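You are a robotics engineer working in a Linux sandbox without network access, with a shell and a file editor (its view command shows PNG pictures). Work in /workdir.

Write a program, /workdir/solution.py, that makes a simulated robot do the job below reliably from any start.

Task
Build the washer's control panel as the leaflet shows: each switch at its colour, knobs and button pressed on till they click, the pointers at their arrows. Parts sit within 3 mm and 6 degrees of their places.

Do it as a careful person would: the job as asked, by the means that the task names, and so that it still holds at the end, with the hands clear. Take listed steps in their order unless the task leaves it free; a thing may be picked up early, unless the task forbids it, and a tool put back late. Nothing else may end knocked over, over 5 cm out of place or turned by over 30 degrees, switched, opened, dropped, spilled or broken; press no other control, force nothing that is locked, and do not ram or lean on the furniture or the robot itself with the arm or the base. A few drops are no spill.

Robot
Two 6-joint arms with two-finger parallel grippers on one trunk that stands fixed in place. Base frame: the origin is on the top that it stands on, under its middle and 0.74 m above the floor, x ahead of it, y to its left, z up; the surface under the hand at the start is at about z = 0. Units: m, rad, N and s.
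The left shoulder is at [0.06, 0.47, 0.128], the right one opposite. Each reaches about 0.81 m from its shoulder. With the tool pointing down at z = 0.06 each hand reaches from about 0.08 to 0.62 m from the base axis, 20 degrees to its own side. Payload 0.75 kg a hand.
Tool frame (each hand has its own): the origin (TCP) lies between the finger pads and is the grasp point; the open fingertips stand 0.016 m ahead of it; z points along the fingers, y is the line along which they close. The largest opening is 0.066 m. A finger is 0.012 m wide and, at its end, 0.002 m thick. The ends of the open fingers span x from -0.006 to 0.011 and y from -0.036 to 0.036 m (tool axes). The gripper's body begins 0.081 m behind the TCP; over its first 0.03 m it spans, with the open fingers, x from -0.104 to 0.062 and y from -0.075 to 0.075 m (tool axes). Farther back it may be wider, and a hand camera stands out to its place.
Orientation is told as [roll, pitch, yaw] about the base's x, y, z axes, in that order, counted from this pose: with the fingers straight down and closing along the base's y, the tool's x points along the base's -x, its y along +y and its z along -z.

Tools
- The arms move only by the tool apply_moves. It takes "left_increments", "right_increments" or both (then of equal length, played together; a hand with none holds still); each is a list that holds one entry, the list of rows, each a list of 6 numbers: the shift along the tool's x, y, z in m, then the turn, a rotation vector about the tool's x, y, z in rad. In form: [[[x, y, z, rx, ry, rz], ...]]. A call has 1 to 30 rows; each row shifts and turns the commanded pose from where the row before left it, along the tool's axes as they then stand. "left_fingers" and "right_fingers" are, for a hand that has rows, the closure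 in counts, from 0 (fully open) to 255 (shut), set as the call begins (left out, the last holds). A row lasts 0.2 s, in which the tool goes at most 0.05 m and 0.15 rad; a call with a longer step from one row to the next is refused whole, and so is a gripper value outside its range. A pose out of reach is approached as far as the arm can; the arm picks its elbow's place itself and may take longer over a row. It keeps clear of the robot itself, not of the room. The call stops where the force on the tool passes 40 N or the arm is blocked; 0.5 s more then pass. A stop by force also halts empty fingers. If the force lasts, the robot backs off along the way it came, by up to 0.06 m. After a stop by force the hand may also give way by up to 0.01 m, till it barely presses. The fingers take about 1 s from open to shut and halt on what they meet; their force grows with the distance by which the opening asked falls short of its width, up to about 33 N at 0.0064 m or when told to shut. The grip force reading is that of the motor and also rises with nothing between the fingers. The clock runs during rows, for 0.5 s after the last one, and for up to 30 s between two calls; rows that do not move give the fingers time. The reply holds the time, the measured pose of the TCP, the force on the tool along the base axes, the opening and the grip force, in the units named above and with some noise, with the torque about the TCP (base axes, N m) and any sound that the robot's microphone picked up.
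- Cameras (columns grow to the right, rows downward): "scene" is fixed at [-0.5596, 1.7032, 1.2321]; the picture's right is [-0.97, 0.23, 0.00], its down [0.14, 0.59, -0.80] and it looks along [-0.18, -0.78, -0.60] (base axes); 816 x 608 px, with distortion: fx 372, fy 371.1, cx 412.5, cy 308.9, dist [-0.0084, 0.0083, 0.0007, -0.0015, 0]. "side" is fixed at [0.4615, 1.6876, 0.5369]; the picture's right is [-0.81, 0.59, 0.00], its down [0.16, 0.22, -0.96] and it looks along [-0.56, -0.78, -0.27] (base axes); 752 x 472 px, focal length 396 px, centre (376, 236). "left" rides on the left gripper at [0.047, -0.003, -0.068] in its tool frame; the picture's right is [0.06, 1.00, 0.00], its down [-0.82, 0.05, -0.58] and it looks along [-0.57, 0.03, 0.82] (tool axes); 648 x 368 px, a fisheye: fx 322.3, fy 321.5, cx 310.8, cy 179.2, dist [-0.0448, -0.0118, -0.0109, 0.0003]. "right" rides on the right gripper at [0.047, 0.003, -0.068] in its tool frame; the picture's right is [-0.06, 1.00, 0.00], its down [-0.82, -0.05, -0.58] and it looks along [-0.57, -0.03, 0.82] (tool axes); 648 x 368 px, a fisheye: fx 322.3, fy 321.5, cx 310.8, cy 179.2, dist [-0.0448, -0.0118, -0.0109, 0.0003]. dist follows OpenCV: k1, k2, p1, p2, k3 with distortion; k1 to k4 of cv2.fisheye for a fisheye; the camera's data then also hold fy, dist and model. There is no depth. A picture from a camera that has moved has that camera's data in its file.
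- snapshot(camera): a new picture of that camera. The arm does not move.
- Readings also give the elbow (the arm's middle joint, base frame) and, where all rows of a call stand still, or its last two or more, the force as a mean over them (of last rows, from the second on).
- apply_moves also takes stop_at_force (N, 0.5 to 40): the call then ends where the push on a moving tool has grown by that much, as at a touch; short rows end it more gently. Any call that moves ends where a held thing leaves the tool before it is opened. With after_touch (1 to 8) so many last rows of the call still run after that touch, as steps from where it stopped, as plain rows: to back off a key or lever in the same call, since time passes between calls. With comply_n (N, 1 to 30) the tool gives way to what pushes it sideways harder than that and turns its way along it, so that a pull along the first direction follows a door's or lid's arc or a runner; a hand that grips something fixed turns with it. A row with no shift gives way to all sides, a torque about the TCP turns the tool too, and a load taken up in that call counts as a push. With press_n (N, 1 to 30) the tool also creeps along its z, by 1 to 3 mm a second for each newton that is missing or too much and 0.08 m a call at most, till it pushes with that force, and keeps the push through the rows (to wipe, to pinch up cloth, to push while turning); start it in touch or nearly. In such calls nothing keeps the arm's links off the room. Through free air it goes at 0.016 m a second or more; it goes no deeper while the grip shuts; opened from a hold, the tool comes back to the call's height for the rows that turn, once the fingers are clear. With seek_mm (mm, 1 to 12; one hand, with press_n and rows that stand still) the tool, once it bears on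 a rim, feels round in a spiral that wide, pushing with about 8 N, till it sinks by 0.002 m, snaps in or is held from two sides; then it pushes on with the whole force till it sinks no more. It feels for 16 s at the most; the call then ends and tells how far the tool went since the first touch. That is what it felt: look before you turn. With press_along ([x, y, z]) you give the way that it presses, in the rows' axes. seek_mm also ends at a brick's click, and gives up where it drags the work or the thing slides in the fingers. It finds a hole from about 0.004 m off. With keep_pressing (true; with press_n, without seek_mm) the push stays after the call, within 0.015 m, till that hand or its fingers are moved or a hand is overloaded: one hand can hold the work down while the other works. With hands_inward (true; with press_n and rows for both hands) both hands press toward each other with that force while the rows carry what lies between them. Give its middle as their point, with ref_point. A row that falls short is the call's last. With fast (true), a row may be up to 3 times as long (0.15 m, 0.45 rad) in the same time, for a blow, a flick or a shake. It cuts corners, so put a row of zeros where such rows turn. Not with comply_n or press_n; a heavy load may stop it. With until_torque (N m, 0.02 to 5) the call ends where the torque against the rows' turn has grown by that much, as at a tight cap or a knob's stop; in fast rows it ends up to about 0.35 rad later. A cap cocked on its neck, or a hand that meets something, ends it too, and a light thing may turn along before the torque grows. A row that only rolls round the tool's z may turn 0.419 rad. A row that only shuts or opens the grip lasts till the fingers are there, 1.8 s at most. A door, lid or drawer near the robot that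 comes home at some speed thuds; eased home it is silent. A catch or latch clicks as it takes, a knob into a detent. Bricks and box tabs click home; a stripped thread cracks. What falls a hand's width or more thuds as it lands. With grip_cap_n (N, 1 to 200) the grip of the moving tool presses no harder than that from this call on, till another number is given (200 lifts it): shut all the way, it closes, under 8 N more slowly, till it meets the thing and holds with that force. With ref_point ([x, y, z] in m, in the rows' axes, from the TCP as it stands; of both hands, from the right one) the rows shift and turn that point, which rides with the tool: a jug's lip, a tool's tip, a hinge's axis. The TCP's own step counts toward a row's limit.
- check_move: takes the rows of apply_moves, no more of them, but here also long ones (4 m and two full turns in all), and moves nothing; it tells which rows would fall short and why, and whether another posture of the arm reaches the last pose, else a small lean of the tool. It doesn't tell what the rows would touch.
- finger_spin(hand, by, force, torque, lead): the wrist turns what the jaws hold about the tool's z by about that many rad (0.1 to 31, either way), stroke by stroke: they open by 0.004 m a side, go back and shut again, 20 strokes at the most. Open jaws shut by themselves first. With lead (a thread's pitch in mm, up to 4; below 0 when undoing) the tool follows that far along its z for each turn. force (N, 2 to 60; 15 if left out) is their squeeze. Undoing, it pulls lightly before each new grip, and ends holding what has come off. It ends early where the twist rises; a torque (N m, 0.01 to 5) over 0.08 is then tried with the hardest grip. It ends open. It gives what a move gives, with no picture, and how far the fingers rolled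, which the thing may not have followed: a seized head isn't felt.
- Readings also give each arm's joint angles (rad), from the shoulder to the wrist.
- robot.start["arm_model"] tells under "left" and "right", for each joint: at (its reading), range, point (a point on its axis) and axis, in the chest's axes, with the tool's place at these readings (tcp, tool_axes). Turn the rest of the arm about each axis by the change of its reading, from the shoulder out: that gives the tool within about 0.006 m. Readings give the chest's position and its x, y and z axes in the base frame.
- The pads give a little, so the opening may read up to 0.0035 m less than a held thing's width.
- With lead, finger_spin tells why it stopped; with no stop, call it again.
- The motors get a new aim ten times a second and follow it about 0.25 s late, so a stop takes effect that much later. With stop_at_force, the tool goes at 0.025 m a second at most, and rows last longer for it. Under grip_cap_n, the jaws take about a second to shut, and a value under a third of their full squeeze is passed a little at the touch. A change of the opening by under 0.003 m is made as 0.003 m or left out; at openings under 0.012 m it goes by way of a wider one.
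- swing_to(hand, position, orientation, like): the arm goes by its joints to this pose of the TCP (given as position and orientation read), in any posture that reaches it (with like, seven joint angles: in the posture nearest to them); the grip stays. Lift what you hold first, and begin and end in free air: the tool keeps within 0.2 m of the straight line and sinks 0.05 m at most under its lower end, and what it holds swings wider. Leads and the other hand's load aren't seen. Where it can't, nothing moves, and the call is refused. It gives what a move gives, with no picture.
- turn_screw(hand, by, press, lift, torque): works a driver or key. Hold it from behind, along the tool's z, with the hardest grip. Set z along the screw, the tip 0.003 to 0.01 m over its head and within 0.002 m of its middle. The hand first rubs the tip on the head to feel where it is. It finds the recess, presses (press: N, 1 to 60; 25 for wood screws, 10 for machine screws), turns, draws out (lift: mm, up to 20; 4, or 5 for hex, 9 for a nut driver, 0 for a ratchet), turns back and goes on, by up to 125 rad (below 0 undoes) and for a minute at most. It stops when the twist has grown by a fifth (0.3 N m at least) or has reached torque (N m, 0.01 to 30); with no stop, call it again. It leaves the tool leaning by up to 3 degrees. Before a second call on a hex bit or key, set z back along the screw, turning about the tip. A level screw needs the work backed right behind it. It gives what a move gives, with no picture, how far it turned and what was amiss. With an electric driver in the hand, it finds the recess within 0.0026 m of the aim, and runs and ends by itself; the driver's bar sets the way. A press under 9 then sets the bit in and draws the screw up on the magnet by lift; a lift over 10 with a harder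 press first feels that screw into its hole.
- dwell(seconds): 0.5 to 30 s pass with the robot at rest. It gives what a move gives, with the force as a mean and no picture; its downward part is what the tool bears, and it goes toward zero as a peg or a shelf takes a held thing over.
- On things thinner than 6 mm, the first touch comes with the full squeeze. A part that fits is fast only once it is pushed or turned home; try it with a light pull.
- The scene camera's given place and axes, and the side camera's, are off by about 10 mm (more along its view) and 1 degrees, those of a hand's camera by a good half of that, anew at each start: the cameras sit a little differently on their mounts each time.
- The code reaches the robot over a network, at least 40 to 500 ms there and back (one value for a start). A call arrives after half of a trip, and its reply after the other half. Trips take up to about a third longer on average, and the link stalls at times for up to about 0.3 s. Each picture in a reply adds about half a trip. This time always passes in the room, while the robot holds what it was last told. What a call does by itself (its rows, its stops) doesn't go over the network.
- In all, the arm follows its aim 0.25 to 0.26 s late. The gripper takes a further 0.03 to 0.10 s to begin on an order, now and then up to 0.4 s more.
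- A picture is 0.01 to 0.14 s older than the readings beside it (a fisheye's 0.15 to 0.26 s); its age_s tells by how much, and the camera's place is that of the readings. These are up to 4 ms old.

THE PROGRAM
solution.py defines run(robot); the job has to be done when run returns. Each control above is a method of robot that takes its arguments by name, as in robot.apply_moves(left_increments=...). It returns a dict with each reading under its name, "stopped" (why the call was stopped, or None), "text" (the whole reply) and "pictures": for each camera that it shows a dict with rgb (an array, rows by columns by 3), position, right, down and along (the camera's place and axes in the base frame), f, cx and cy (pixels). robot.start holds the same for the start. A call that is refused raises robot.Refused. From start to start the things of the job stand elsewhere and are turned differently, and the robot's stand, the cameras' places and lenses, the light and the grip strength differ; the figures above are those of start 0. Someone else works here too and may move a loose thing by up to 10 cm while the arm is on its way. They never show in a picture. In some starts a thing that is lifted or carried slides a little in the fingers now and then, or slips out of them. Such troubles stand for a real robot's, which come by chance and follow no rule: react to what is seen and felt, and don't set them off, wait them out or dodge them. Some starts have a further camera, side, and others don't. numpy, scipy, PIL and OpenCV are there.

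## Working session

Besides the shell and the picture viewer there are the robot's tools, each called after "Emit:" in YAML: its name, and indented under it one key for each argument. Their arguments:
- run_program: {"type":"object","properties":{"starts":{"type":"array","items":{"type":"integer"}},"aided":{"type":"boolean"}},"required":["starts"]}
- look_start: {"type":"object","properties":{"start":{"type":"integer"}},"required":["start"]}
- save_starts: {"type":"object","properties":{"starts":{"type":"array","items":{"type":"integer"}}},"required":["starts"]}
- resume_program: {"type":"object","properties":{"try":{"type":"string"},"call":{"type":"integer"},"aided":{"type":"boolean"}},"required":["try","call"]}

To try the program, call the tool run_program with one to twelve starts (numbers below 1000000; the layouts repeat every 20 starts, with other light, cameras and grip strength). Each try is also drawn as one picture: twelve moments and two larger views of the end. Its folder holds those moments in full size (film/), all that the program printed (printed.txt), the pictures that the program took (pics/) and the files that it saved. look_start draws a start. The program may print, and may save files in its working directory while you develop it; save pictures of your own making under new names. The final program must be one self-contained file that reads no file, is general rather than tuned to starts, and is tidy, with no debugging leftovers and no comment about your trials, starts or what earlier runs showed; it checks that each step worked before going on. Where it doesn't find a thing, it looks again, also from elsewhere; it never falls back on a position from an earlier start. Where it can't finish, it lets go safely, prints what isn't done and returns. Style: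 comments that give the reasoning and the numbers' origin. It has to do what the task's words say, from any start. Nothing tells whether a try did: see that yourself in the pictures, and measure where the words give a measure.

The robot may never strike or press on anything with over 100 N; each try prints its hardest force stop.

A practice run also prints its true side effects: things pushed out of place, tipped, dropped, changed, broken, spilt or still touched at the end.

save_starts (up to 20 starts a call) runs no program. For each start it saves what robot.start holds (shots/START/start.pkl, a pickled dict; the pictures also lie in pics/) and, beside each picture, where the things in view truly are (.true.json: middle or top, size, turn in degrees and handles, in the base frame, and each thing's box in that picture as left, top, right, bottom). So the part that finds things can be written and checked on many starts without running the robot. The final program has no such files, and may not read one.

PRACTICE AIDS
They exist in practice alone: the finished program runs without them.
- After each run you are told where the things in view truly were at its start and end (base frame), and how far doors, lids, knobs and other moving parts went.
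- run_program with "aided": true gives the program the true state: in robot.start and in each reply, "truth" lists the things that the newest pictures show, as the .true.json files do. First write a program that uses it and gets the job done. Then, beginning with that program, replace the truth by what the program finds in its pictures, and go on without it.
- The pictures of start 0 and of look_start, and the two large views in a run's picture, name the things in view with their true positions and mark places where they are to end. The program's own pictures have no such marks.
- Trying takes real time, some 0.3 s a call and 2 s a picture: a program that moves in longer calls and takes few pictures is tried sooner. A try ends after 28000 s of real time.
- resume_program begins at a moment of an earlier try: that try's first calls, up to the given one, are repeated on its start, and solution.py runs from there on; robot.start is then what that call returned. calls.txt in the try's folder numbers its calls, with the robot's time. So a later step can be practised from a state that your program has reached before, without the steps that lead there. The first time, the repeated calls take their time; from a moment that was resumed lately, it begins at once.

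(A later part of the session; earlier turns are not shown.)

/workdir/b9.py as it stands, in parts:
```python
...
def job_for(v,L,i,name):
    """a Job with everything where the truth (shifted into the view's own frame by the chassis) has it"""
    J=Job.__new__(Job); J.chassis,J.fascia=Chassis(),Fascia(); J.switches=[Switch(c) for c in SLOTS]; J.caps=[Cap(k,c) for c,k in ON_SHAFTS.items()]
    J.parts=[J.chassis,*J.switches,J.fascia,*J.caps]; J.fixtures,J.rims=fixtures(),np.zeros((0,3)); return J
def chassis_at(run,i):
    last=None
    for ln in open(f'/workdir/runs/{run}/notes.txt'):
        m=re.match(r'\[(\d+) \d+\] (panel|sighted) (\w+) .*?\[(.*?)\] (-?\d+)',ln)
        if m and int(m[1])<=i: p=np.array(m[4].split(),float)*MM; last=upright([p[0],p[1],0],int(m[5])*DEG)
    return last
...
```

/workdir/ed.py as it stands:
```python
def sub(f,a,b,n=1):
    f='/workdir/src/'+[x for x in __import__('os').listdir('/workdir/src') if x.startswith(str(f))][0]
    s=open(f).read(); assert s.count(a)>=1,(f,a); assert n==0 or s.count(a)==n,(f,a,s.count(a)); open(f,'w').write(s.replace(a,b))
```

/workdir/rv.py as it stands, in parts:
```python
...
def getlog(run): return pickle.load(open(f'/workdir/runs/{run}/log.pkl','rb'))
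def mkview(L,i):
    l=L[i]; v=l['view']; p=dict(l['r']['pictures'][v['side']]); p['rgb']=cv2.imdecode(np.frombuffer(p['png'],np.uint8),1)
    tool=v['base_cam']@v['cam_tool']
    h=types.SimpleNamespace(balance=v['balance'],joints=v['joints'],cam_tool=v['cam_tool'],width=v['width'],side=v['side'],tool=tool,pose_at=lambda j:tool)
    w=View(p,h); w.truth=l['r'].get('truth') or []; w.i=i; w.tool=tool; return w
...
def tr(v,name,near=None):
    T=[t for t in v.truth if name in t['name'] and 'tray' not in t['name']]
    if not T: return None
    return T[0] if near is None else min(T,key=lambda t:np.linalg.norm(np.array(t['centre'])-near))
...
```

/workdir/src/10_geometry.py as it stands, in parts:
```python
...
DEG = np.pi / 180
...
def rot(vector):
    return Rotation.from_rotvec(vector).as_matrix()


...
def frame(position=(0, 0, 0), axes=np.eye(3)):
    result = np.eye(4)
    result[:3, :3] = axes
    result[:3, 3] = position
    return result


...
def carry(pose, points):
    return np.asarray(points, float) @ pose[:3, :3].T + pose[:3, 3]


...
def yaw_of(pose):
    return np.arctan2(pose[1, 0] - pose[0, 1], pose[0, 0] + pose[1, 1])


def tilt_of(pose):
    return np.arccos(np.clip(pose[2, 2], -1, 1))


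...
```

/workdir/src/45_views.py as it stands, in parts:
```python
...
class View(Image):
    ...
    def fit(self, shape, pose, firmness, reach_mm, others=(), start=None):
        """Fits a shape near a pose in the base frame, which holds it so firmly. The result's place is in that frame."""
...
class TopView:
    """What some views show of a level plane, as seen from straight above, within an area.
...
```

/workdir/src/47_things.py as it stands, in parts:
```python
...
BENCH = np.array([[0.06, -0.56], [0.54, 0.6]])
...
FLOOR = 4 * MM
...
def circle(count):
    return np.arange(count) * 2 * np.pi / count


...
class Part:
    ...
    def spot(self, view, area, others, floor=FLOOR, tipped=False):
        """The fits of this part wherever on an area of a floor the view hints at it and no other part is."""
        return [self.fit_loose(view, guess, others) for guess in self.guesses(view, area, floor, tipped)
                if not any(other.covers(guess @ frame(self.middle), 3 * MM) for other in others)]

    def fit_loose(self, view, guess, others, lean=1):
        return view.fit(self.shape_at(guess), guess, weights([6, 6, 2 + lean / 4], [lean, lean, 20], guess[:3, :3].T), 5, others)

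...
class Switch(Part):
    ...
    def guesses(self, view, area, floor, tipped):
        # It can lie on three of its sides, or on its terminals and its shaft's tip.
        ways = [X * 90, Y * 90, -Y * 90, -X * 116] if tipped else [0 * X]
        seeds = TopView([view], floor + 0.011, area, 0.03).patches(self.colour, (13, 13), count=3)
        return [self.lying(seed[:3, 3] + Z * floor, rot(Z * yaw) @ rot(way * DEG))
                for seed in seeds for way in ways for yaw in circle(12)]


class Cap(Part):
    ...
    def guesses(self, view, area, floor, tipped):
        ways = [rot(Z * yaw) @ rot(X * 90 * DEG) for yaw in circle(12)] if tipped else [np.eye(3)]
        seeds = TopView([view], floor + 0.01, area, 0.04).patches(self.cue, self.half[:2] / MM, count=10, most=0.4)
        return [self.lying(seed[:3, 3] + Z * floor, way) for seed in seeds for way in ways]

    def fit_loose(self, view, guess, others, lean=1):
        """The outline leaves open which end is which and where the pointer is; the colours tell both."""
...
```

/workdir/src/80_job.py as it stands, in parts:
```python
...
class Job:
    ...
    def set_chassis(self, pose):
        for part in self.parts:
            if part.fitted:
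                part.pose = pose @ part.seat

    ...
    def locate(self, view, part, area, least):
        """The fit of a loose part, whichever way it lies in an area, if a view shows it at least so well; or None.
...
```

```bash
cd /workdir && python3 - <<'EOF'
from ed import sub
sub(47,'''TILTS = np.array([0, 9, -9, 17, -17, 25, -25]) * DEG
''','''TILTS = np.array([0, 9, -9, 17, -17, 25, -25]) * DEG
# How a loose part can lie: by how many degrees its lean is then open, and how much better it has to fit.
# Among many guesses some fit by chance, so the less likely ones have to fit better.
LIES = {"standing": (1, 0.02), "tipped": (1, 0.08), "leaning": (15, 0.12)}
''')
sub(47,'''    def spot(self, view, area, others, floor=FLOOR, tipped=False):''','''    def spot(self, view, area, others, floor=FLOOR, lie="standing"):''')
sub(47,'''        return [self.fit_loose(view, guess, others) for guess in self.guesses(view, area, floor, tipped)''','''        return [self.fit_loose(view, guess, others, LIES[lie][0]) for guess in self.guesses(view, area, floor, lie)''')
sub(47,'''    def guesses(self, view, area, floor, tipped):
        # It can lie on three of its sides, or on its terminals and its shaft's tip.
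        ways = [X * 90, Y * 90, -Y * 90, -X * 116] if tipped else [0 * X]
''','''    def guesses(self, view, area, floor, lie):
        # Tipped, it lies on one of three sides, or on its terminals and its shaft's tip.
        ways = {"standing": [0 * X], "tipped": [X * 90, Y * 90, -Y * 90, -X * 116],
                "leaning": [X * 22, -X * 22, Y * 22, -Y * 22]}[lie]
''')
sub(47,'''    def guesses(self, view, area, floor, tipped):
        ways = [rot(Z * yaw) @ rot(X * 90 * DEG) for yaw in circle(12)] if tipped else [np.eye(3)]
''','''    def guesses(self, view, area, floor, lie):
        tilt, count = {"standing": (0, 1), "tipped": (90, 12), "leaning": (28, 10)}[lie]
        ways = [rot(Z * yaw) @ rot(X * tilt * DEG) for yaw in circle(count)]
''')
sub(47,'''    def guesses(self, view, area, floor, tipped):
        seeds = TopView([view], 0.015''','''    def guesses(self, view, area, floor, lie):
        seeds = TopView([view], 0.015''')
sub(47,'''        ways = [(0.002, 0), (0.025, -15 * DEG), (0.04, 0)] if tipped else [(0.014, 0), (0.014, 18 * DEG)]
''','''        ways = {"standing": [(0.014, 0), (0.014, 18 * DEG)], "tipped": [(0.002, 0), (0.04, 0)],
                "leaning": [(0.025, -15 * DEG), (0.025, 25 * DEG)]}[lie]
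''')
sub(80,'''        """The fit of a loose part, whichever way it lies in an area, if a view shows it at least so well; or None.

        Among many guesses some fit by chance, so the less likely ones have to fit better.
        """
''','''        """The fit of a loose part, whichever way it lies in an area, if a view shows it at least so well; or None."""
''')
sub(80,'''        for (floor, beside, doubt), tipped in product(floors, (False, True)):
            fits += [(fit, doubt + (0.08 if tipped else 0.02)) for fit in part.spot(view, area, beside, floor, tipped)''','''        for (floor, beside, doubt), lie in product(floors, LIES):
            fits += [(fit, doubt + LIES[lie][1]) for fit in part.spot(view, area, beside, floor, lie)''')
sub(80,'''        # It may also lean on something.
        fits += [(part.fit_loose(view, fit.place, others, lean=15), 0.12) for fit, _ in sorted(fits, key=merit)[-4:]]
''','''        # The best few get a second go, free to lean on something.
        lean, doubt = LIES["leaning"]
        fits += [(part.fit_loose(view, fit.place, others, lean), doubt) for fit, _ in sorted(fits, key=merit)[-4:]]
''')
EOF
cat > c7.py <<'EOF'
from b9 import *
run='012_start171'; L=getlog(run)
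for i in (914,926,928,944,952,916,918,149,158,160,168,184,189,199,337,80):
    if 'view' not in L[i]: print(i,'no view'); continue
    v=mkview(L,i); J=job_for(v,L,i,0); k=9 if i>900 else 2 if i>100 else 1
    for p in J.parts[:k]: p.fitted=True
    J.set_chassis(chassis_at(run,i)); p=J.parts[k]; p.pose=frame([.267,-.032,.081]) if k==9 else frame([.312,.149,.077])
    t0=time.time(); f=J.locate(v,p,BENCH,0.3); t=tr(v,p.name)
    print(i,p.name,t and (t['centre'],t['yaw'],t['tilt']),f and ('%.2f'%f.worth,carry(f.place,p.middle)*1e3,round(yaw_of(f.place)/DEG),round(tilt_of(f.place)/DEG)),'%.0fs'%(time.time()-t0))
EOF
python3 c7.py
```

```text
914 large knob ([0.285, -0.078, 0.017], 29.0, 146) ('0.65', array([284.66, -78.19,  15.43]), -73, 148) 7s
926 large knob ([0.285, -0.078, 0.017], 29.0, 146) ('0.50', array([284.76, -76.88,  16.69]), 167, 34) 7s
928 large knob ([0.285, -0.078, 0.017], 29.0, 146) ('0.37', array([369.84, -98.85,  13.87]), 138, 0) 8s
944 large knob ([0.285, -0.078, 0.017], 29.0, 146) ('0.58', array([284.86, -78.53,  14.72]), -134, 147) 14s
952 large knob ([0.285, -0.078, 0.017], 29.0, 146) ('0.44', array([367.8 , -99.49,  20.52]), 141, 19) 8s
916 large knob ([0.285, -0.078, 0.017], 29.0, 146) ('0.38', array([277.41, -71.37,  23.48]), 147, 90) 10s
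918 large knob ([0.285, -0.078, 0.017], 29.0, 146) ('0.48', array([362.04, -95.97,  20.38]), 166, 30) 9s
149 red switch ([0.328, 0.187, 0.025], -104.0, 23) ('0.77', array([322.56, 186.59,  15.01]), -104, 22) 10s
158 no view
160 red switch ([0.328, 0.187, 0.025], -104.0, 23) ('0.79', array([322.89, 186.26,  15.39]), -104, 23) 8s
168 red switch ([0.328, 0.187, 0.025], -104.0, 23) None 7s
184 red switch ([0.328, 0.187, 0.025], -104.0, 23) ('0.83', array([322.39, 186.23,  15.47]), -104, 23) 6s
189 red switch ([0.328, 0.187, 0.025], -104.0, 23) ('0.79', array([320.6 , 187.83,  14.69]), 76, 23) 6s
199 red switch ([0.328, 0.187, 0.025], -104.0, 23) ('0.80', array([322.71, 186.18,  13.97]), -104, 23) 5s
337 red switch ([0.33, 0.187, 0.025], -103.0, 22) ('0.79', array([324.54, 185.91,  14.63]), -103, 22) 5s
80 blue switch ([0.331, 0.293, 0.029], -61.0, 16) ('0.77', array([327.17, 289.96,  18.64]), -62, 16) 7s
```

```bash
cd /workdir && for s in 165 166; do echo == $s; grep -n "INDUCED\|TROUBLE\|searched\|GAVE\|RECOVER\|STOPOVER" runs/012_start$s/notes.txt | cut -c1-170 ; done; cat st.py | head -30
```

```text
== 165
64:[70 167] INDUCED DROP blue switch [346.6 152.1  83.2]
65:[70 167] TROUBLE blue switch the left hand was stopped on its way
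66:[71 169] RECOVER blue switch [343.7 151.   55.3] 0.00
67:[80 184] searched blue switch w0.55 n45 [348 150   6] -166 err [-12.    4.5  -1.    2.9  11.5  -4.9] tilt29
73:[91 214] searched blue switch [348 150   6] -166 err [-12.    4.5  -1.    2.9  11.5  -4.9] tilt29
74:[93 224] searched blue switch [348 150   6] -166 err [-12.    4.5  -1.    2.9  11.5  -4.9] tilt29
75:[95 232] searched blue switch [348 150   6] -166 err [-12.    4.5  -1.    2.9  11.5  -4.9] tilt29
76:[97 240] searched blue switch [348 150   6] -166 err [-12.    4.5  -1.    2.9  11.5  -4.9] tilt29
77:[99 248] searched blue switch [348 150   6] -166 err [-12.    4.5  -1.    2.9  11.5  -4.9] tilt29
78:[101 253] searched blue switch [348 150   6] -166 err [-12.    4.5  -1.    2.9  11.5  -4.9] tilt29
79:[103 263] searched blue switch [348 150   6] -166 err [-12.    4.5  -1.    2.9  11.5  -4.9] tilt29
80:[105 268] searched blue switch [348 150   6] -166 err [-12.    4.5  -1.    2.9  11.5  -4.9] tilt29
81:[107 272] searched blue switch [348 150   6] -166 err [-12.    4.5  -1.    2.9  11.5  -4.9] tilt29
82:[111 282] searched blue switch w0.57 n39 [349 151   6] -161 err [-13.1   2.9  -0.8   2.7  11.7  -0.2] tilt29
167:[217 441] TROUBLE blue switch it doesn't go in
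168:[218 442] RECOVER blue switch [340.9 149.7  27.5] 22.80
180:[241 484] searched blue switch w0.75 n67 [396 447   4] -85 err [ 0.6  8.3  0.4  0.7 -0.  -0.5] tilt0
276:[397 758] INDUCED DROP yellow switch [199.2  89.4  55.2]
277:[397 758] TROUBLE yellow switch the left hand was stopped on its way
278:[398 759] RECOVER yellow switch [192.6  87.   29.4] 4.60
279:[409 779] searched yellow switch w0.71 n55 [192  87   8] -158 err [-7.2  2.6  1.1 -0.3  0.1 -1. ] tilt0
538:[778 1424] INDUCED DROP large knob [258.2  34.9  81.4]
539:[778 1424] TROUBLE large knob the large knob isn't in the fingers
540:[779 1426] RECOVER large knob [261.1  37.5  59.7] 0.00
541:[788 1443] searched large knob w0.69 n101 [260  37  38] 168 err [-6.9 -1.9 -0.6 -0.1  0.5 -0.4] tilt0
590:[858 1565] INDUCED DROP small knob [212.4  45.8  81.4]
591:[858 1565] TROUBLE small knob the small knob isn't in the fingers
592:[859 1567] RECOVER small knob [208.   51.7  61.9] 0.00
593:[869 1587] searched small knob w0.65 n93 [207  52  39] 162 err [-7.2 -2.9 -0.2 -0.1 -0.1  0.3] tilt0
== 166
116:[162 367] INDUCED DROP red switch [266.9  20.5  50.8]
117:[162 367] TROUBLE red switch the red switch isn't in the fingers
118:[163 368] RECOVER red switch [268.1  21.8  23.7] 7.30
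119:[171 383] searched red switch w0.77 n51 [267  21   7] -135 err [-0.2  2.4 -0.3 -0.  -0.  -0.3] tilt0
283:[428 914] TROUBLE fascia it doesn't sit in its place
284:[436 930] searched fascia w0.91 n282 [233 -13  35] -136 err [-0.3  2.5  0.1 -0.4  0.1  0.4] tilt0
390:[581 1193] TROUBLE small knob it doesn't go in
391:[582 1195] RECOVER small knob [303.8  59.5  63.1] 28.00
402:[609 1250] searched small knob w0.50 n64 [ 425 -268    3] -33 err [ 1.4 -0.7 -0.9 -1.   0.9 -0.5] tilt0
410:[628 1294] INDUCED DROP small knob [ 377.2 -243.5  103.1]
411:[628 1294] TROUBLE small knob the right hand was stopped on its way
412:[629 1295] RECOVER small knob [ 374.4 -242.3   80. ] 0.00
413:[637 1310] searched small knob w0.52 n65 [ 386 -264    1] -27 err [ 2.8 -1.2 -2.8 -0.4  0.1  0.1] tilt0
604:[897 1802] INDUCED DROP button [154.5 -88.   83.2]
605:[898 1804] TROUBLE button the button isn't in the fingers
606:[899 1806] RECOVER button [156.9 -87.3  59.8] 0.00
607:[909 1827] searched button w0.72 n52 [177 -82  51] -73 err [ -3.   -8.4  18.3   4.4 136.5 114.7] tilt86
611:[912 1837] grasp FOR STOPOVER button 4.77 [ 39.9 -45. ] 5.25 [-1.2  1.9] [357.7 382.5] [ 398.  -100.6    6.8] 99.94 15.00
630:[954 1933] searched button w0.78 n39 [ 401 -100   11] 167 err [   1.2    2.6   10.7   27.2 -168.5  -15.1] tilt180
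631:[954 1933] grasp FOR STOPOVER button 5.25 [-38.6  25.3] 2.45 [ 2.  -1.1] [405.4 494.6] [394.6 -96.1  21.2] 166.71 124.38
633:[958 1955] grasp FOR STOPOVER button 4.28 [ 39.7 -39.6] 5.52 [1.4 2.1] [419.5 520.8] [394.1 -94.8  17.4] 179.27 100.41
652:[997 2046] searched button w0.69 n43 [388 -95   7] 54 err [   0.8   -5.1   11.1    7.7 -120.  -119.7] tilt86
653:[997 2046] grasp FOR STOPOVER button 3.36 [ 18.7 -35.7] 3.81 [1.  2.1] [449.7 450.9] [396.5 -97.1  10.3] 89.80 35.00
672:[1035 2126] searched button w0.78 n39 [398 -94  -5] 30 err [  -4.6   -2.8   -5.   -15.7  -11.7 -133.5] tilt0
import re,sys,glob,numpy as np,collections
np.set_printoptions(precision=1,suppress=True,linewidth=200)
D=collections.defaultdict(list)
for f in sorted(sum([glob.glob(f'runs/{p}*/notes.txt') for p in sys.argv[1:]],[])):
    for ln in open(f):
        m=re.match(r'\[(\d+) \d+\] (held|CONFIRM|hover|panel|searched|surveyed) (.*?) w([\d.]+) n(\d+) \[(.*?)\] (-?\d+)(?: err \[(.*?)\] tilt(\d+))?(?: \[(.*?)\])?',ln)
        if m:
            name=m[3] if 'switch' not in m[3] or 'black' in m[3] else 'switch'
            D[m[2],name].append((float(m[4]),int(m[5]),np.array(m[8].split(),float) if m[8] else None,np.array(m[10].split(),float) if m[10] else None,f.split('/')[1],int(m[1])))
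for k in sorted(D):
    if k[0]=='searched': continue
    v=D[k]; w=np.array([x[0] for x in v]); print(k,len(v),'worth pct 0/5/25/50',np.percentile(w,[0,5,25,50]).round(2).tolist())
    o=np.array([x[3] for x in v if x[3] is not None and x[0]>0.35])
    if len(o): print('     offset mean',o.mean(0),'sd',o.std(0),'min',o.min(0),'max',o.max(0))
```

```bash
cd /workdir && sed -n 255,300p runs/012_start166/notes.txt | cut -c1-190; echo ...; sed -n 318,392p runs/012_start166/notes.txt | cut -c1-170 | grep -v "^\[[0-9 ]*\]   z [12][0-9]\."
```

```text
[383 816] CONFIRM black switch w0.72 n58 [227 -18   6] -134 err [-1.2  1.8 -1.  -1.2  0.   1.5] tilt0 [-0.3  0.1 -0.5 -1.1 -0.   1.1]
[383 816] panel chassis w0.72 n275 [233 -12   0] -136 err [-0.4  2.3 -0.4 -0.1  0.1  0.4] tilt0
[383 816] CONFIRM yellow switch w0.80 n67 [188 -56   4] -135 err [-1.8  2.4 -2.6 -0.4  0.8  0.5] tilt0 [-0.8 -0.2 -2.1 -0.4  0.7  0.1]
[383 816] panel chassis w0.72 n275 [233 -12   0] -136 err [-0.4  2.3 -0.4 -0.1  0.1  0.4] tilt0
[383 816] CONFIRM green switch w0.74 n54 [156 -88   4] -135 err [-0.6  2.7 -3.   0.   0.   0.6] tilt0 [-0.1 -0.2 -2.5  0.1 -0.   0.1]
[383 816] INSPECTED, unseen: []
[383 816] grasp fascia cost/tilt/gap/rolls/stretch 0.43 [0.2 0.1] 18.89 [ 0.2 -2.7] [362.2 488.1]
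[388 829] panel chassis w0.71 n214 [232 -12   0] -136 err [-0.   1.8  0.  -0.1 -0.1  0.4] tilt0
[388 829] grasp fascia cost/tilt/gap/rolls/stretch 0.43 [ 0.2 -0.1] 18.89 [ 0.2 -2.7] [362.2 488.5]
[394 847] hover fascia w0.89 n234 [ 397 -462   12] -2 err [ 1.8 -1.4 -2.2 -0.3  0.3  0.6] tilt0
[400 861]   at grasp [-0.2 -0.2  0.8  0.   0.6  0.2]
[401 863]   closed 5.30 [ 0.  -0.2  1.2  0.   0.7  0.2]
[407 878] held fascia w0.58 n57 [232 -13  61] -136 err [-0.2  2.2  0.8  1.5 -0.5  0.4] tilt1 [ 0.3 -0.  -3.7  0.5 -0.4 -0.1]
[409 882]   z 21.25 [-0.2  0.   0.7 -0.1 -0.1 -0.1] [1.4 3.  4.3] 5.30 
[410 884]   z 18.25 [ 0.3 -0.2 -0.6 -0.2 -0.2  0. ] [1.4 3.3 3.8] 5.30 
[411 886]   z 15.25 [ 0.   1.4 -0.8  0.2 -0.4 -0.1] [-0.9 -0.8  2.7] 5.30 
[412 887]   z 13.15 [ 0.3 -0.7  0.8 -0.4 -0.3  0.4] [1.3 3.2 4.1] 5.30 
[413 889]   z 11.89 [-0.5  1.4 -1.4  0.3 -0.4 -0.2] [-0.6 -1.3  2.7] 5.30 
[414 890]   z 11.14 [-1.9  0.7  0.8  0.  -0.1 -0.2] [-0.8 -1.8 -8.1] 5.30 
[415 892]   z 10.69 [-0.   0.1 -0.5  0.  -0.7 -0. ] [ 0.  -0.1  1.8] 5.30 
[416 894]   z 8.69 [ 0.6 -0.   0.3  0.  -0.8 -0. ] [0.2 0.4 3.4] 5.30 
[417 895]   z 6.69 [-0.7  0.2  0.5  0.  -0.5  0.2] [1.1 2.1 4.9] 5.30 
[418 897]   z 4.69 [-0.9 -0.1  1.8 -0.1 -0.5 -0.1] [2.6 3.9 7.5] 5.30 
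[419 899]   z 2.69 [ 0.   0.1  2.2 -0.2 -0.5  0.1] [1.5 2.  3.9] 5.30 
[420 900]   z 0.69 [ 0.2 -0.1  0.5 -0.2 -0.4 -0.1] [2.9 3.5 4.2] 5.30 
[421 902]   z -1.31 [ 0.3 -0.2  2.3 -0.2 -0.4 -0.1] [ 2.   3.8 12.3] 5.30 
[422 904]   z -3.31 [ 0.1 -0.3  4.2 -0.3 -0.2  0.1] [ 3.   6.3 15.7] 5.30 
[428 914] CONFIRM fascia w0.64 n155 [230 -13  31] -135 err [ 2.   0.2 -3.4 -1.1 -0.8  0.8] tilt0 [ 2.1 -1.7 -2.9 -1.  -0.7  0.4]
[428 914] TROUBLE fascia it doesn't sit in its place
[436 930] searched fascia w0.91 n282 [233 -13  35] -136 err [-0.3  2.5  0.1 -0.4  0.1  0.4] tilt0
[436 930] grasp fascia cost/tilt/gap/rolls/stretch 0.02 [-0.1  0.1] 18.89 [0.4 0.4] [493.1 493.9]
[439 944] hover fascia w0.87 n166 [233 -13  34] -136 err [-0.3  2.4 -0.2 -0.1 -0.1  0.5] tilt0
[445 959]   at grasp [-0.  -0.9  0.8 -0.   0.1 -0.1]
[446 961]   closed 5.30 [ 0.4 -0.4  1.4 -0.2  0.2 -0.2]
[450 966] held fascia w0.80 n66 [231 -12  65] -136 err [0.  2.1 1.  0.2 0.3 0.1] tilt0 [ 0.1  0.1  1.1  0.2  0.4 -0.2]
[452 970]   z 25.50 [ 0.2  1.   0.1  0.1 -0.3  0. ] [-1.  -0.6  3.1] 5.30 
[453 972]   z 22.50 [-0.5  0.1  1.1 -0.1 -0.2 -0.1] [1.  1.9 3.6] 5.30 
[454 974]   z 19.50 [-0.2  0.3  1.  -0.1 -0.2 -0.1] [1.5 3.4 4.1] 5.30 
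[455 976]   z 16.50 [-0.5 -0.   0.6 -0.1 -0.2 -0. ] [1.2 3.1 4.3] 5.30 
[456 977]   z 13.90 [-0.4 -0.3  0.5 -0.2 -0.3 -0. ] [1.7 3.1 4.7] 5.30 
[457 979]   z 12.35 [-0.4  1.  -1.   0.2 -0.3  0.1] [0.9 1.1 3.6] 5.30 
[458 980]   z 11.41 [ 0.   0.6 -0.7  0.1 -0.4 -0.2] [2.1 3.3 3.7] 5.30 
[459 982]   z 10.85 [ 0.6 -1.1 -0.8 -0.3 -0.6 -0.2] [1.6 3.5 3.5] 5.30 
[460 984]   z 10.51 [-1.  -0.4  1.7 -0.2 -0.2  0.2] [-1.2 -0.9 -7.6] 5.30 
[461 985]   z 10.21 [ 1.1  0.7 -1.1  0.1 -0.6 -0. ] [0.2 1.  3.1] 5.30 
[462 987]   z 9.91 [-1.4 -0.4 -0.4 -0.2 -0.1 -0.1] [-0.6 -0.7 -6.5] 5.30 
...
[503 1069]   z 9.12 [-0.1 -0.2  1.6 -0.4  0.2 -0.1] [-0.5 -1.1  4.8] 28.00 
[504 1071]   z 7.12 [-1.  -0.7  3.4 -0.4  0.6  0.1] [0.7 2.9 7.4] 28.00 
[507 1074] held small knob w0.70 n98 [305  59  63] -136 err [-1.3  2.  -0.4 -0.4  0.3  0.2] tilt0 [-0.2 -0.   0.1  0.   0.  -0.3]
[507 1074] panel fascia w0.84 n113 [233 -11  35] -136 err [-0.7  2.6  0.2  0.  -0.1  0.5] tilt0
[517 1091]   z 8.77 [-0.9 -1.1  1.8  0.1  0.1  0. ] [1.6 4.2 8.1] 28.00 
[518 1093]   z 6.77 [-2.3 -0.9  3.9  0.2  0.5  0. ] [0.6 1.9 9.6] 28.00 
[521 1096] held small knob w0.73 n101 [305  60  60] -136 err [-0.9  2.6  0.3  0.3 -0.5  0.2] tilt1 [-0.2 -0.1  0.1 -0.  -0.1 -0.4]
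[521 1096] panel fascia w0.83 n110 [233 -12  34] -136 err [-0.5  2.8 -0.   0.  -0.1  0.5] tilt0
[535 1120]   z 9.03 [-0.4  0.2  1.7  0.  -0.2  0. ] [1.  2.6 4.9] 28.00 
[536 1122]   z 7.03 [-0.5  0.1  2.6 -0.  -0.2  0.1] [1.1 2.4 4.8] 28.00 
[539 1125] held small knob w0.72 n101 [305  56  62] -136 err [-0.3  2.2  0.4  0.5 -0.6  1.2] tilt1 [-0.2 -0.   0.1  0.  -0.  -0.2]
[539 1125] panel fascia w0.85 n113 [233 -12  35] -136 err [-0.8  2.1  0.1  0.  -0.1  0.5] tilt0
[554 1150]   z 8.86 [-0.4 -0.2  1.9 -0.1 -0.   0. ] [0.6 2.  6.3] 28.00 
[555 1152]   z 6.86 [-1.3 -0.2  4.  -0.2  0.3  0.1] [0.6 0.5 7.5] 28.00 
[558 1156] held small knob w0.71 n98 [305  58  61] -136 err [-0.7  1.4  0.4  0.1 -0.2  0.5] tilt1 [-0.2 -0.1  0.1 -0.  -0.1 -0.3]
[558 1156] panel fascia w0.84 n111 [233 -12  35] -136 err [-0.8  1.9  0.1  0.  -0.1  0.5] tilt0
[567 1171]   z 8.90 [-1.2 -1.   1.2  0.2  0.5  0.2] [1.2 2.4 5.3] 28.00 
[568 1173]   z 6.90 [-1.3 -0.8  3.2  0.2  0.7 -0.1] [-1.8 -3.2  5.5] 28.00 
[571 1176] held small knob w0.69 n97 [306  58  63] -136 err [-0.7  1.6 -0.3  0.3  0.5  0.1] tilt0 [-0.2 -0.   0.1  0.  -0.2 -0.4]
[571 1176] panel fascia w0.84 n110 [233 -12  35] -136 err [-0.6  1.8  0.2  0.  -0.1  0.4] tilt0
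[579 1190]   z 8.09 [-0.5 -0.2  2.7 -0.2 -0.6  0. ] [-1.8 -3.1  4.5] 28.00 
[581 1193] TROUBLE small knob it doesn't go in
[582 1195] RECOVER small knob [303.8  59.5  63.1] 28.00
[590 1216]   z -16.84 [ 0.3  0.3  0.  -0.1  0.   0. ] [ 0.3 -0.2  3.2] 28.00 
```

```bash
cd /workdir && cat > c8.py <<'EOF'
"""tries per insertion"""
import re,sys,glob,collections,numpy as np
C=collections.defaultdict(collections.Counter); bad=[]
for f in sorted(sum([glob.glob(f'runs/{p}*/notes.txt') for p in sys.argv[1:]],[])):
    cur=None; tries=[]; last=None; st=None
    def flush(res):
        global cur,tries
        if cur:
            n=len(tries); C[cur.split()[-1]][n if res else 'fail']+=1
            if n>2 or not res: bad.append((f.split('/')[1],cur,st,res,tries))
        cur=None; tries=[]
    for ln in open(f):
        m=re.match(r'\[(\d+) \d+\] (.*)',ln)
        if not m: continue
        t=m[2]
        if t.startswith('grasp ') and 'cost' in t: st=re.findall(r'\[(.*?)\]',t)[-1].split()[-1]+' tilt'+re.findall(r'\[(.*?)\]',t)[0].split()[-1]
        if t.startswith('held '):
            cur=re.match(r'held (.*?) w\d',t)[1]; new=True
        if t.startswith('  z') and cur:
            z=float(t.split()[1]); v=np.array(re.findall(r'\[(.*?)\]',t)[0].split(),float); F=np.array(re.findall(r'\[(.*?)\]',t)[1].split(),float)
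            if new: tries.append(None); new=False
            tries[-1]='%.1f/%.0fN'%(z+v[2],F[2])
        if t.startswith('CONFIRM'): flush(True)
        if t.startswith('TROUBLE'):
            if "go in" in t: flush(False)
            else: cur=None; tries=[]
for k in C: print(k,dict(C[k]))
for b in bad: print(b)
EOF
python3 c8.py 007 008 009 012; grep -n "" runs/012_start166/notes.txt | sed -n 414,450p | cut -c1-150
```

```text
switch {3: 3, 2: 18, 1: 138, 6: 2, 'fail': 2}
fascia {2: 5, 1: 24, 'fail': 1, 4: 1, 6: 1}
knob {1: 63, 3: 9, 'fail': 4, 2: 23, 5: 3, 4: 4, 6: 1}
button {1: 21, 2: 3, 4: 1}
('007_start101', 'blue switch', '535.6 tilt0.9', True, ['9.2/8N', '11.3/5N', '1.1/7N'])
('007_start101', 'large knob', '496.2 tilt-2.7', True, ['4.5/9N', '22.7/6N', '3.8/8N'])
('007_start101', 'large knob', '497.1 tilt2.7', False, ['15.7/6N', '23.4/6N', '22.9/6N', '19.9/8N', '20.1/6N', '20.2/6N'])
('007_start101', 'large knob', '508.2 tilt-2.9', False, ['20.4/7N', '19.5/5N', '18.8/5N', '15.6/6N', '15.3/5N', '7.2/4N'])
('007_start107', 'yellow switch', '509.7 tilt-1.7', True, ['1.4/12N', '3.6/4N', '11.2/10N', '11.4/4N', '10.7/7N', '0.0/6N'])
('007_start107', 'large knob', '501.4 tilt-0.1', True, ['21.1/8N', '22.0/8N', '3.3/9N'])
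('007_start113', 'green switch', '522.3 tilt-2.7', True, ['4.8/6N', '2.2/6N', '12.2/9N', '1.5/9N', '0.9/6N', '1.2/8N'])
('007_start113', 'small knob', '515.7 tilt1.6', False, ['4.4/13N', '23.4/10N', '27.3/17N', '6.7/7N', '7.0/8N', '28.4/15N'])
('007_start115', 'fascia', '515.8 tilt-2.4', False, ['17.8/14N', '16.7/18N', '18.9/17N', '16.4/16N', '19.0/18N', '16.4/20N'])
('008_start127', 'small knob', '500.2 tilt2.9', True, ['10.4/9N', '9.7/4N', '1.4/6N'])
('008_start128', 'small knob', '497.8 tilt2.4', True, ['10.9/9N', '11.2/9N', '10.8/10N', '11.0/6N', '1.5/7N'])
('008_start130', 'small knob', '499.9 tilt-0.', True, ['9.8/12N', '10.0/6N', '10.0/8N', '1.1/10N'])
('008_start133', 'fascia', '514.4 tilt-1.8', True, ['5.2/5N', '5.3/6N', '7.0/6N', '1.5/8N'])
('008_start137', 'small knob', '507.2 tilt-2.9', True, ['11.1/7N', '10.0/14N', '11.2/12N', '1.8/10N'])
('008_start138', 'blue switch', '519.3 tilt-2.9', True, ['5.0/6N', '4.7/9N', '2.1/3N'])
('009_start140', 'small knob', '499.6 tilt17.', True, ['10.3/7N', '10.7/10N', '10.8/7N', '1.1/11N'])
('009_start146', 'yellow switch', '507.5 tilt25.', True, ['6.5/7N', '7.5/5N', '2.6/10N'])
('009_start146', 'small knob', '500.1 tilt17.', True, ['10.6/8N', '10.3/7N', '1.7/6N'])
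('009_start146', 'large knob', '502.9 tilt0.2', True, ['10.9/6N', '10.3/5N', '1.6/11N'])
('009_start146', 'button', '416.8 tilt0.', True, ['10.1/-1N', '15.8/5N', '9.1/6N', '0.4/0N'])
('009_start149', 'fascia', '546.1 tilt9.1', True, ['9.1/4N', '6.6/3N', '5.8/6N', '8.0/2N', '8.8/3N', '-0.3/5N'])
('012_start160', 'small knob', '501.7 tilt17.', True, ['10.2/6N', '6.4/4N', '1.2/8N'])
('012_start165', 'blue switch', '461.9 tilt17.', False, ['4.8/15N', '3.9/11N', '4.3/13N', '4.7/10N', '7.7/6N', '4.8/12N'])
('012_start165', 'small knob', '496.2 tilt25.', True, ['10.7/6N', '10.6/7N', '10.7/8N', '11.3/7N', '1.7/8N'])
('012_start165', 'small knob', '509.3 tilt17.', True, ['10.9/12N', '11.1/5N', '1.8/6N'])
('012_start165', 'small knob', '495.2 tilt17.', True, ['10.2/7N', '9.7/9N', '0.4/13N'])
('012_start166', 'small knob', '509.6 tilt24.9', False, ['10.5/7N', '10.7/10N', '9.6/5N', '10.9/8N', '10.1/6N', '10.8/4N'])
('012_start166', 'small knob', '456.5 tilt0.', True, ['10.6/13N', '10.4/13N', '9.9/7N', '10.5/10N', '0.9/14N'])
('012_start169', 'small knob', '508.2 tilt0.1', True, ['11.2/9N', '9.5/9N', '0.9/8N'])
('012_start171', 'red switch', '381.1 tilt17.', False, ['8.8/5N', '6.9/9N', '6.7/8N', '6.5/8N', '7.2/8N', '6.2/9N'])
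('012_start171', 'small knob', '471.9 tilt-0.1', True, ['10.2/13N', '10.4/13N', '9.8/12N', '10.0/12N', '10.2/15N', '0.9/13N'])
('012_start171', 'small knob', '491.8 tilt0.', True, ['9.9/12N', '9.4/11N', '10.4/8N', '0.6/14N'])
414:[640 1317] sight right 0.73 272.29
415:[640 1317] calibrated 24 5 cost 45.20 [-0.9 -0.3  0.1  2.4 -0.2  2.9] [ 0.8  0.7 -0.7 -2.4  0.2 -2.6]
416:[640 1317] sighted chassis [232 -12   0] -135 err [-0.2  2.   0.   0.   0.   0.5] tilt0
417:[640 1317] grasp small knob cost/tilt/gap/rolls/stretch 4.66 [-25.3 -25. ] 2.52 [-2.9 -0.6] [477.  517.3]
418:[644 1328] hover small knob w0.72 n123 [ 385 -264    2] -25 err [ 1.8 -1.5 -1.5 -0.9  0.4  1.9] tilt0
419:[644 1328] grasp small knob cost/tilt/gap/rolls/stretch 5.17 [-17.9 -17. ] 2.90 [-2.9 -0.5] [454.4 543.3]
420:[649 1339] hover small knob w0.73 n134 [ 385 -264    3] -26 err [ 1.9 -1.2 -1.1 -0.5  0.4  1.5] tilt0
421:[655 1353]   at grasp [ 0.2 -0.6 -0.6 -0.  -0.1 -0. ]
422:[656 1355]   closed 27.70 [ 0.4 -0.5  0.6 -0.   0.1  0.3]
423:[660 1364] held small knob w0.71 n103 [303  57  64] -136 err [-0.6  1.9  0.5  0.   0.2  1.4] tilt1 [-0.4 -0.2  0.4 -0.1  0.4  0. ]
424:[660 1364] panel fascia w0.74 n75 [233 -12  34] -136 err [-0.5  2.3 -0.4  0.   0.   0.4] tilt0
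425:[662 1369]   z 20.48 [-0.1  0.4 -0.  -0.   0.2 -0.1] [2.1 4.2 4.9] 27.60 
426:[663 1370]   z 17.93 [-0.6  0.4  0.2 -0.1  0.3 -0.1] [2.2 3.8 5.1] 27.60 
427:[664 1372]   z 16.40 [ 0.3  0.1 -1.  -0.2  0.  -0. ] [1.  3.3 4.6] 27.60 
428:[665 1374]   z 15.48 [ 0.5  0.3 -0.8 -0.2 -0.  -0. ] [0.2 1.4 4. ] 27.60 
429:[666 1375]   z 14.93 [ 1.   0.4 -2.7 -0.1 -0.3 -0.1] [ -6.3 -11.   -0.2] 27.60 
430:[667 1377]   z 14.59 [ 0.1 -1.   0.3 -0.4 -0.2  0.4] [-2.4 -3.1 -6.9] 27.60 
431:[668 1378]   z 14.29 [-0.3  0.5 -1.4  0.  -0.3 -0. ] [-1.2 -2.9  2.8] 27.60 
432:[669 1380]   z 13.99 [-1.  -0.5  1.6 -0.3 -0.1  0. ] [-1.1 -0.2 -5.7] 27.60 
433:[670 1382]   z 13.69 [ 0.7  0.  -0.  -0.1 -0.7  0. ] [1.3 3.2 4.6] 27.60 
434:[671 1383]   z 13.39 [ 1.3  0.5 -2.2 -0.  -0.9  0. ] [-2.5 -3.9  2.2] 27.60 
435:[672 1385]   z 13.09 [-0.2  0.3 -1.6 -0.1 -0.5 -0. ] [ 1.3  1.7 -5. ] 27.60 
436:[673 1386]   z 11.09 [ 0.3  0.5 -2.4 -0.1 -0.5 -0. ] [3.5 6.1 4.2] 27.60 
437:[674 1388]   z 9.09 [-0.9  0.2 -0.4 -0.3 -0.3 -0.1] [ 2.8  4.8 -4.1] 27.60 
438:[675 1390]   z 7.09 [ 0.1 -0.1  0.3 -0.2 -0.4 -0.1] [2.  4.1 4.7] 27.60 
439:[676 1391]   z 5.09 [ 0.9 -0.1 -0.5 -0.2 -0.4 -0.1] [2.  4.7 4.4] 27.60 
440:[677 1393]   z 3.09 [ 0.9  0.4 -1.2 -0.2 -0.5 -0.1] [-0.7 -0.2  3.7] 27.60 
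441:[678 1395]   z 1.09 [ 0.6  0.3 -0.  -0.2 -0.2 -0.2] [0.3 1.2 4.8] 27.60 
442:[679 1396]   z -0.91 [-0.9 -0.1  1.7 -0.4  0.  -0.1] [ 4.9  9.7 10.8] 27.60 
443:[680 1398]   z -2.91 [-1.1 -0.2  3.7 -0.4  0.2 -0.1] [ 2.9  5.9 10.9] 27.60 
444:[681 1398] held small knob w0.75 n109 [305  59  39] -136 err [-0.6  2.5 -0.3 -0.   0.   1.2] tilt0 [-0.4 -0.1  0.3  0.2  0.2 -0. ]
445:[681 1398] panel fascia w0.70 n81 [232 -12  34] -136 err [-0.4  1.7 -0.6  0.1  0.1  0.3] tilt0
446:[681 1398]   pointer 0.06 [-1.2  0.2  0.7 -0.1 -0.1 -0.1]
447:[682 1400]   press -0.01 [ 4.7  7.7 14.6] 27.60 
448:[683 1401]   press -0.12 [ 5.3  8.8 16.6] 27.60 
449:[684 1403]   press -0.22 [ 4.4  7.7 17.4] 27.60 
450:[685 1404]   press -0.33 [ 3.3  5.5 18.3] 27.60 
```

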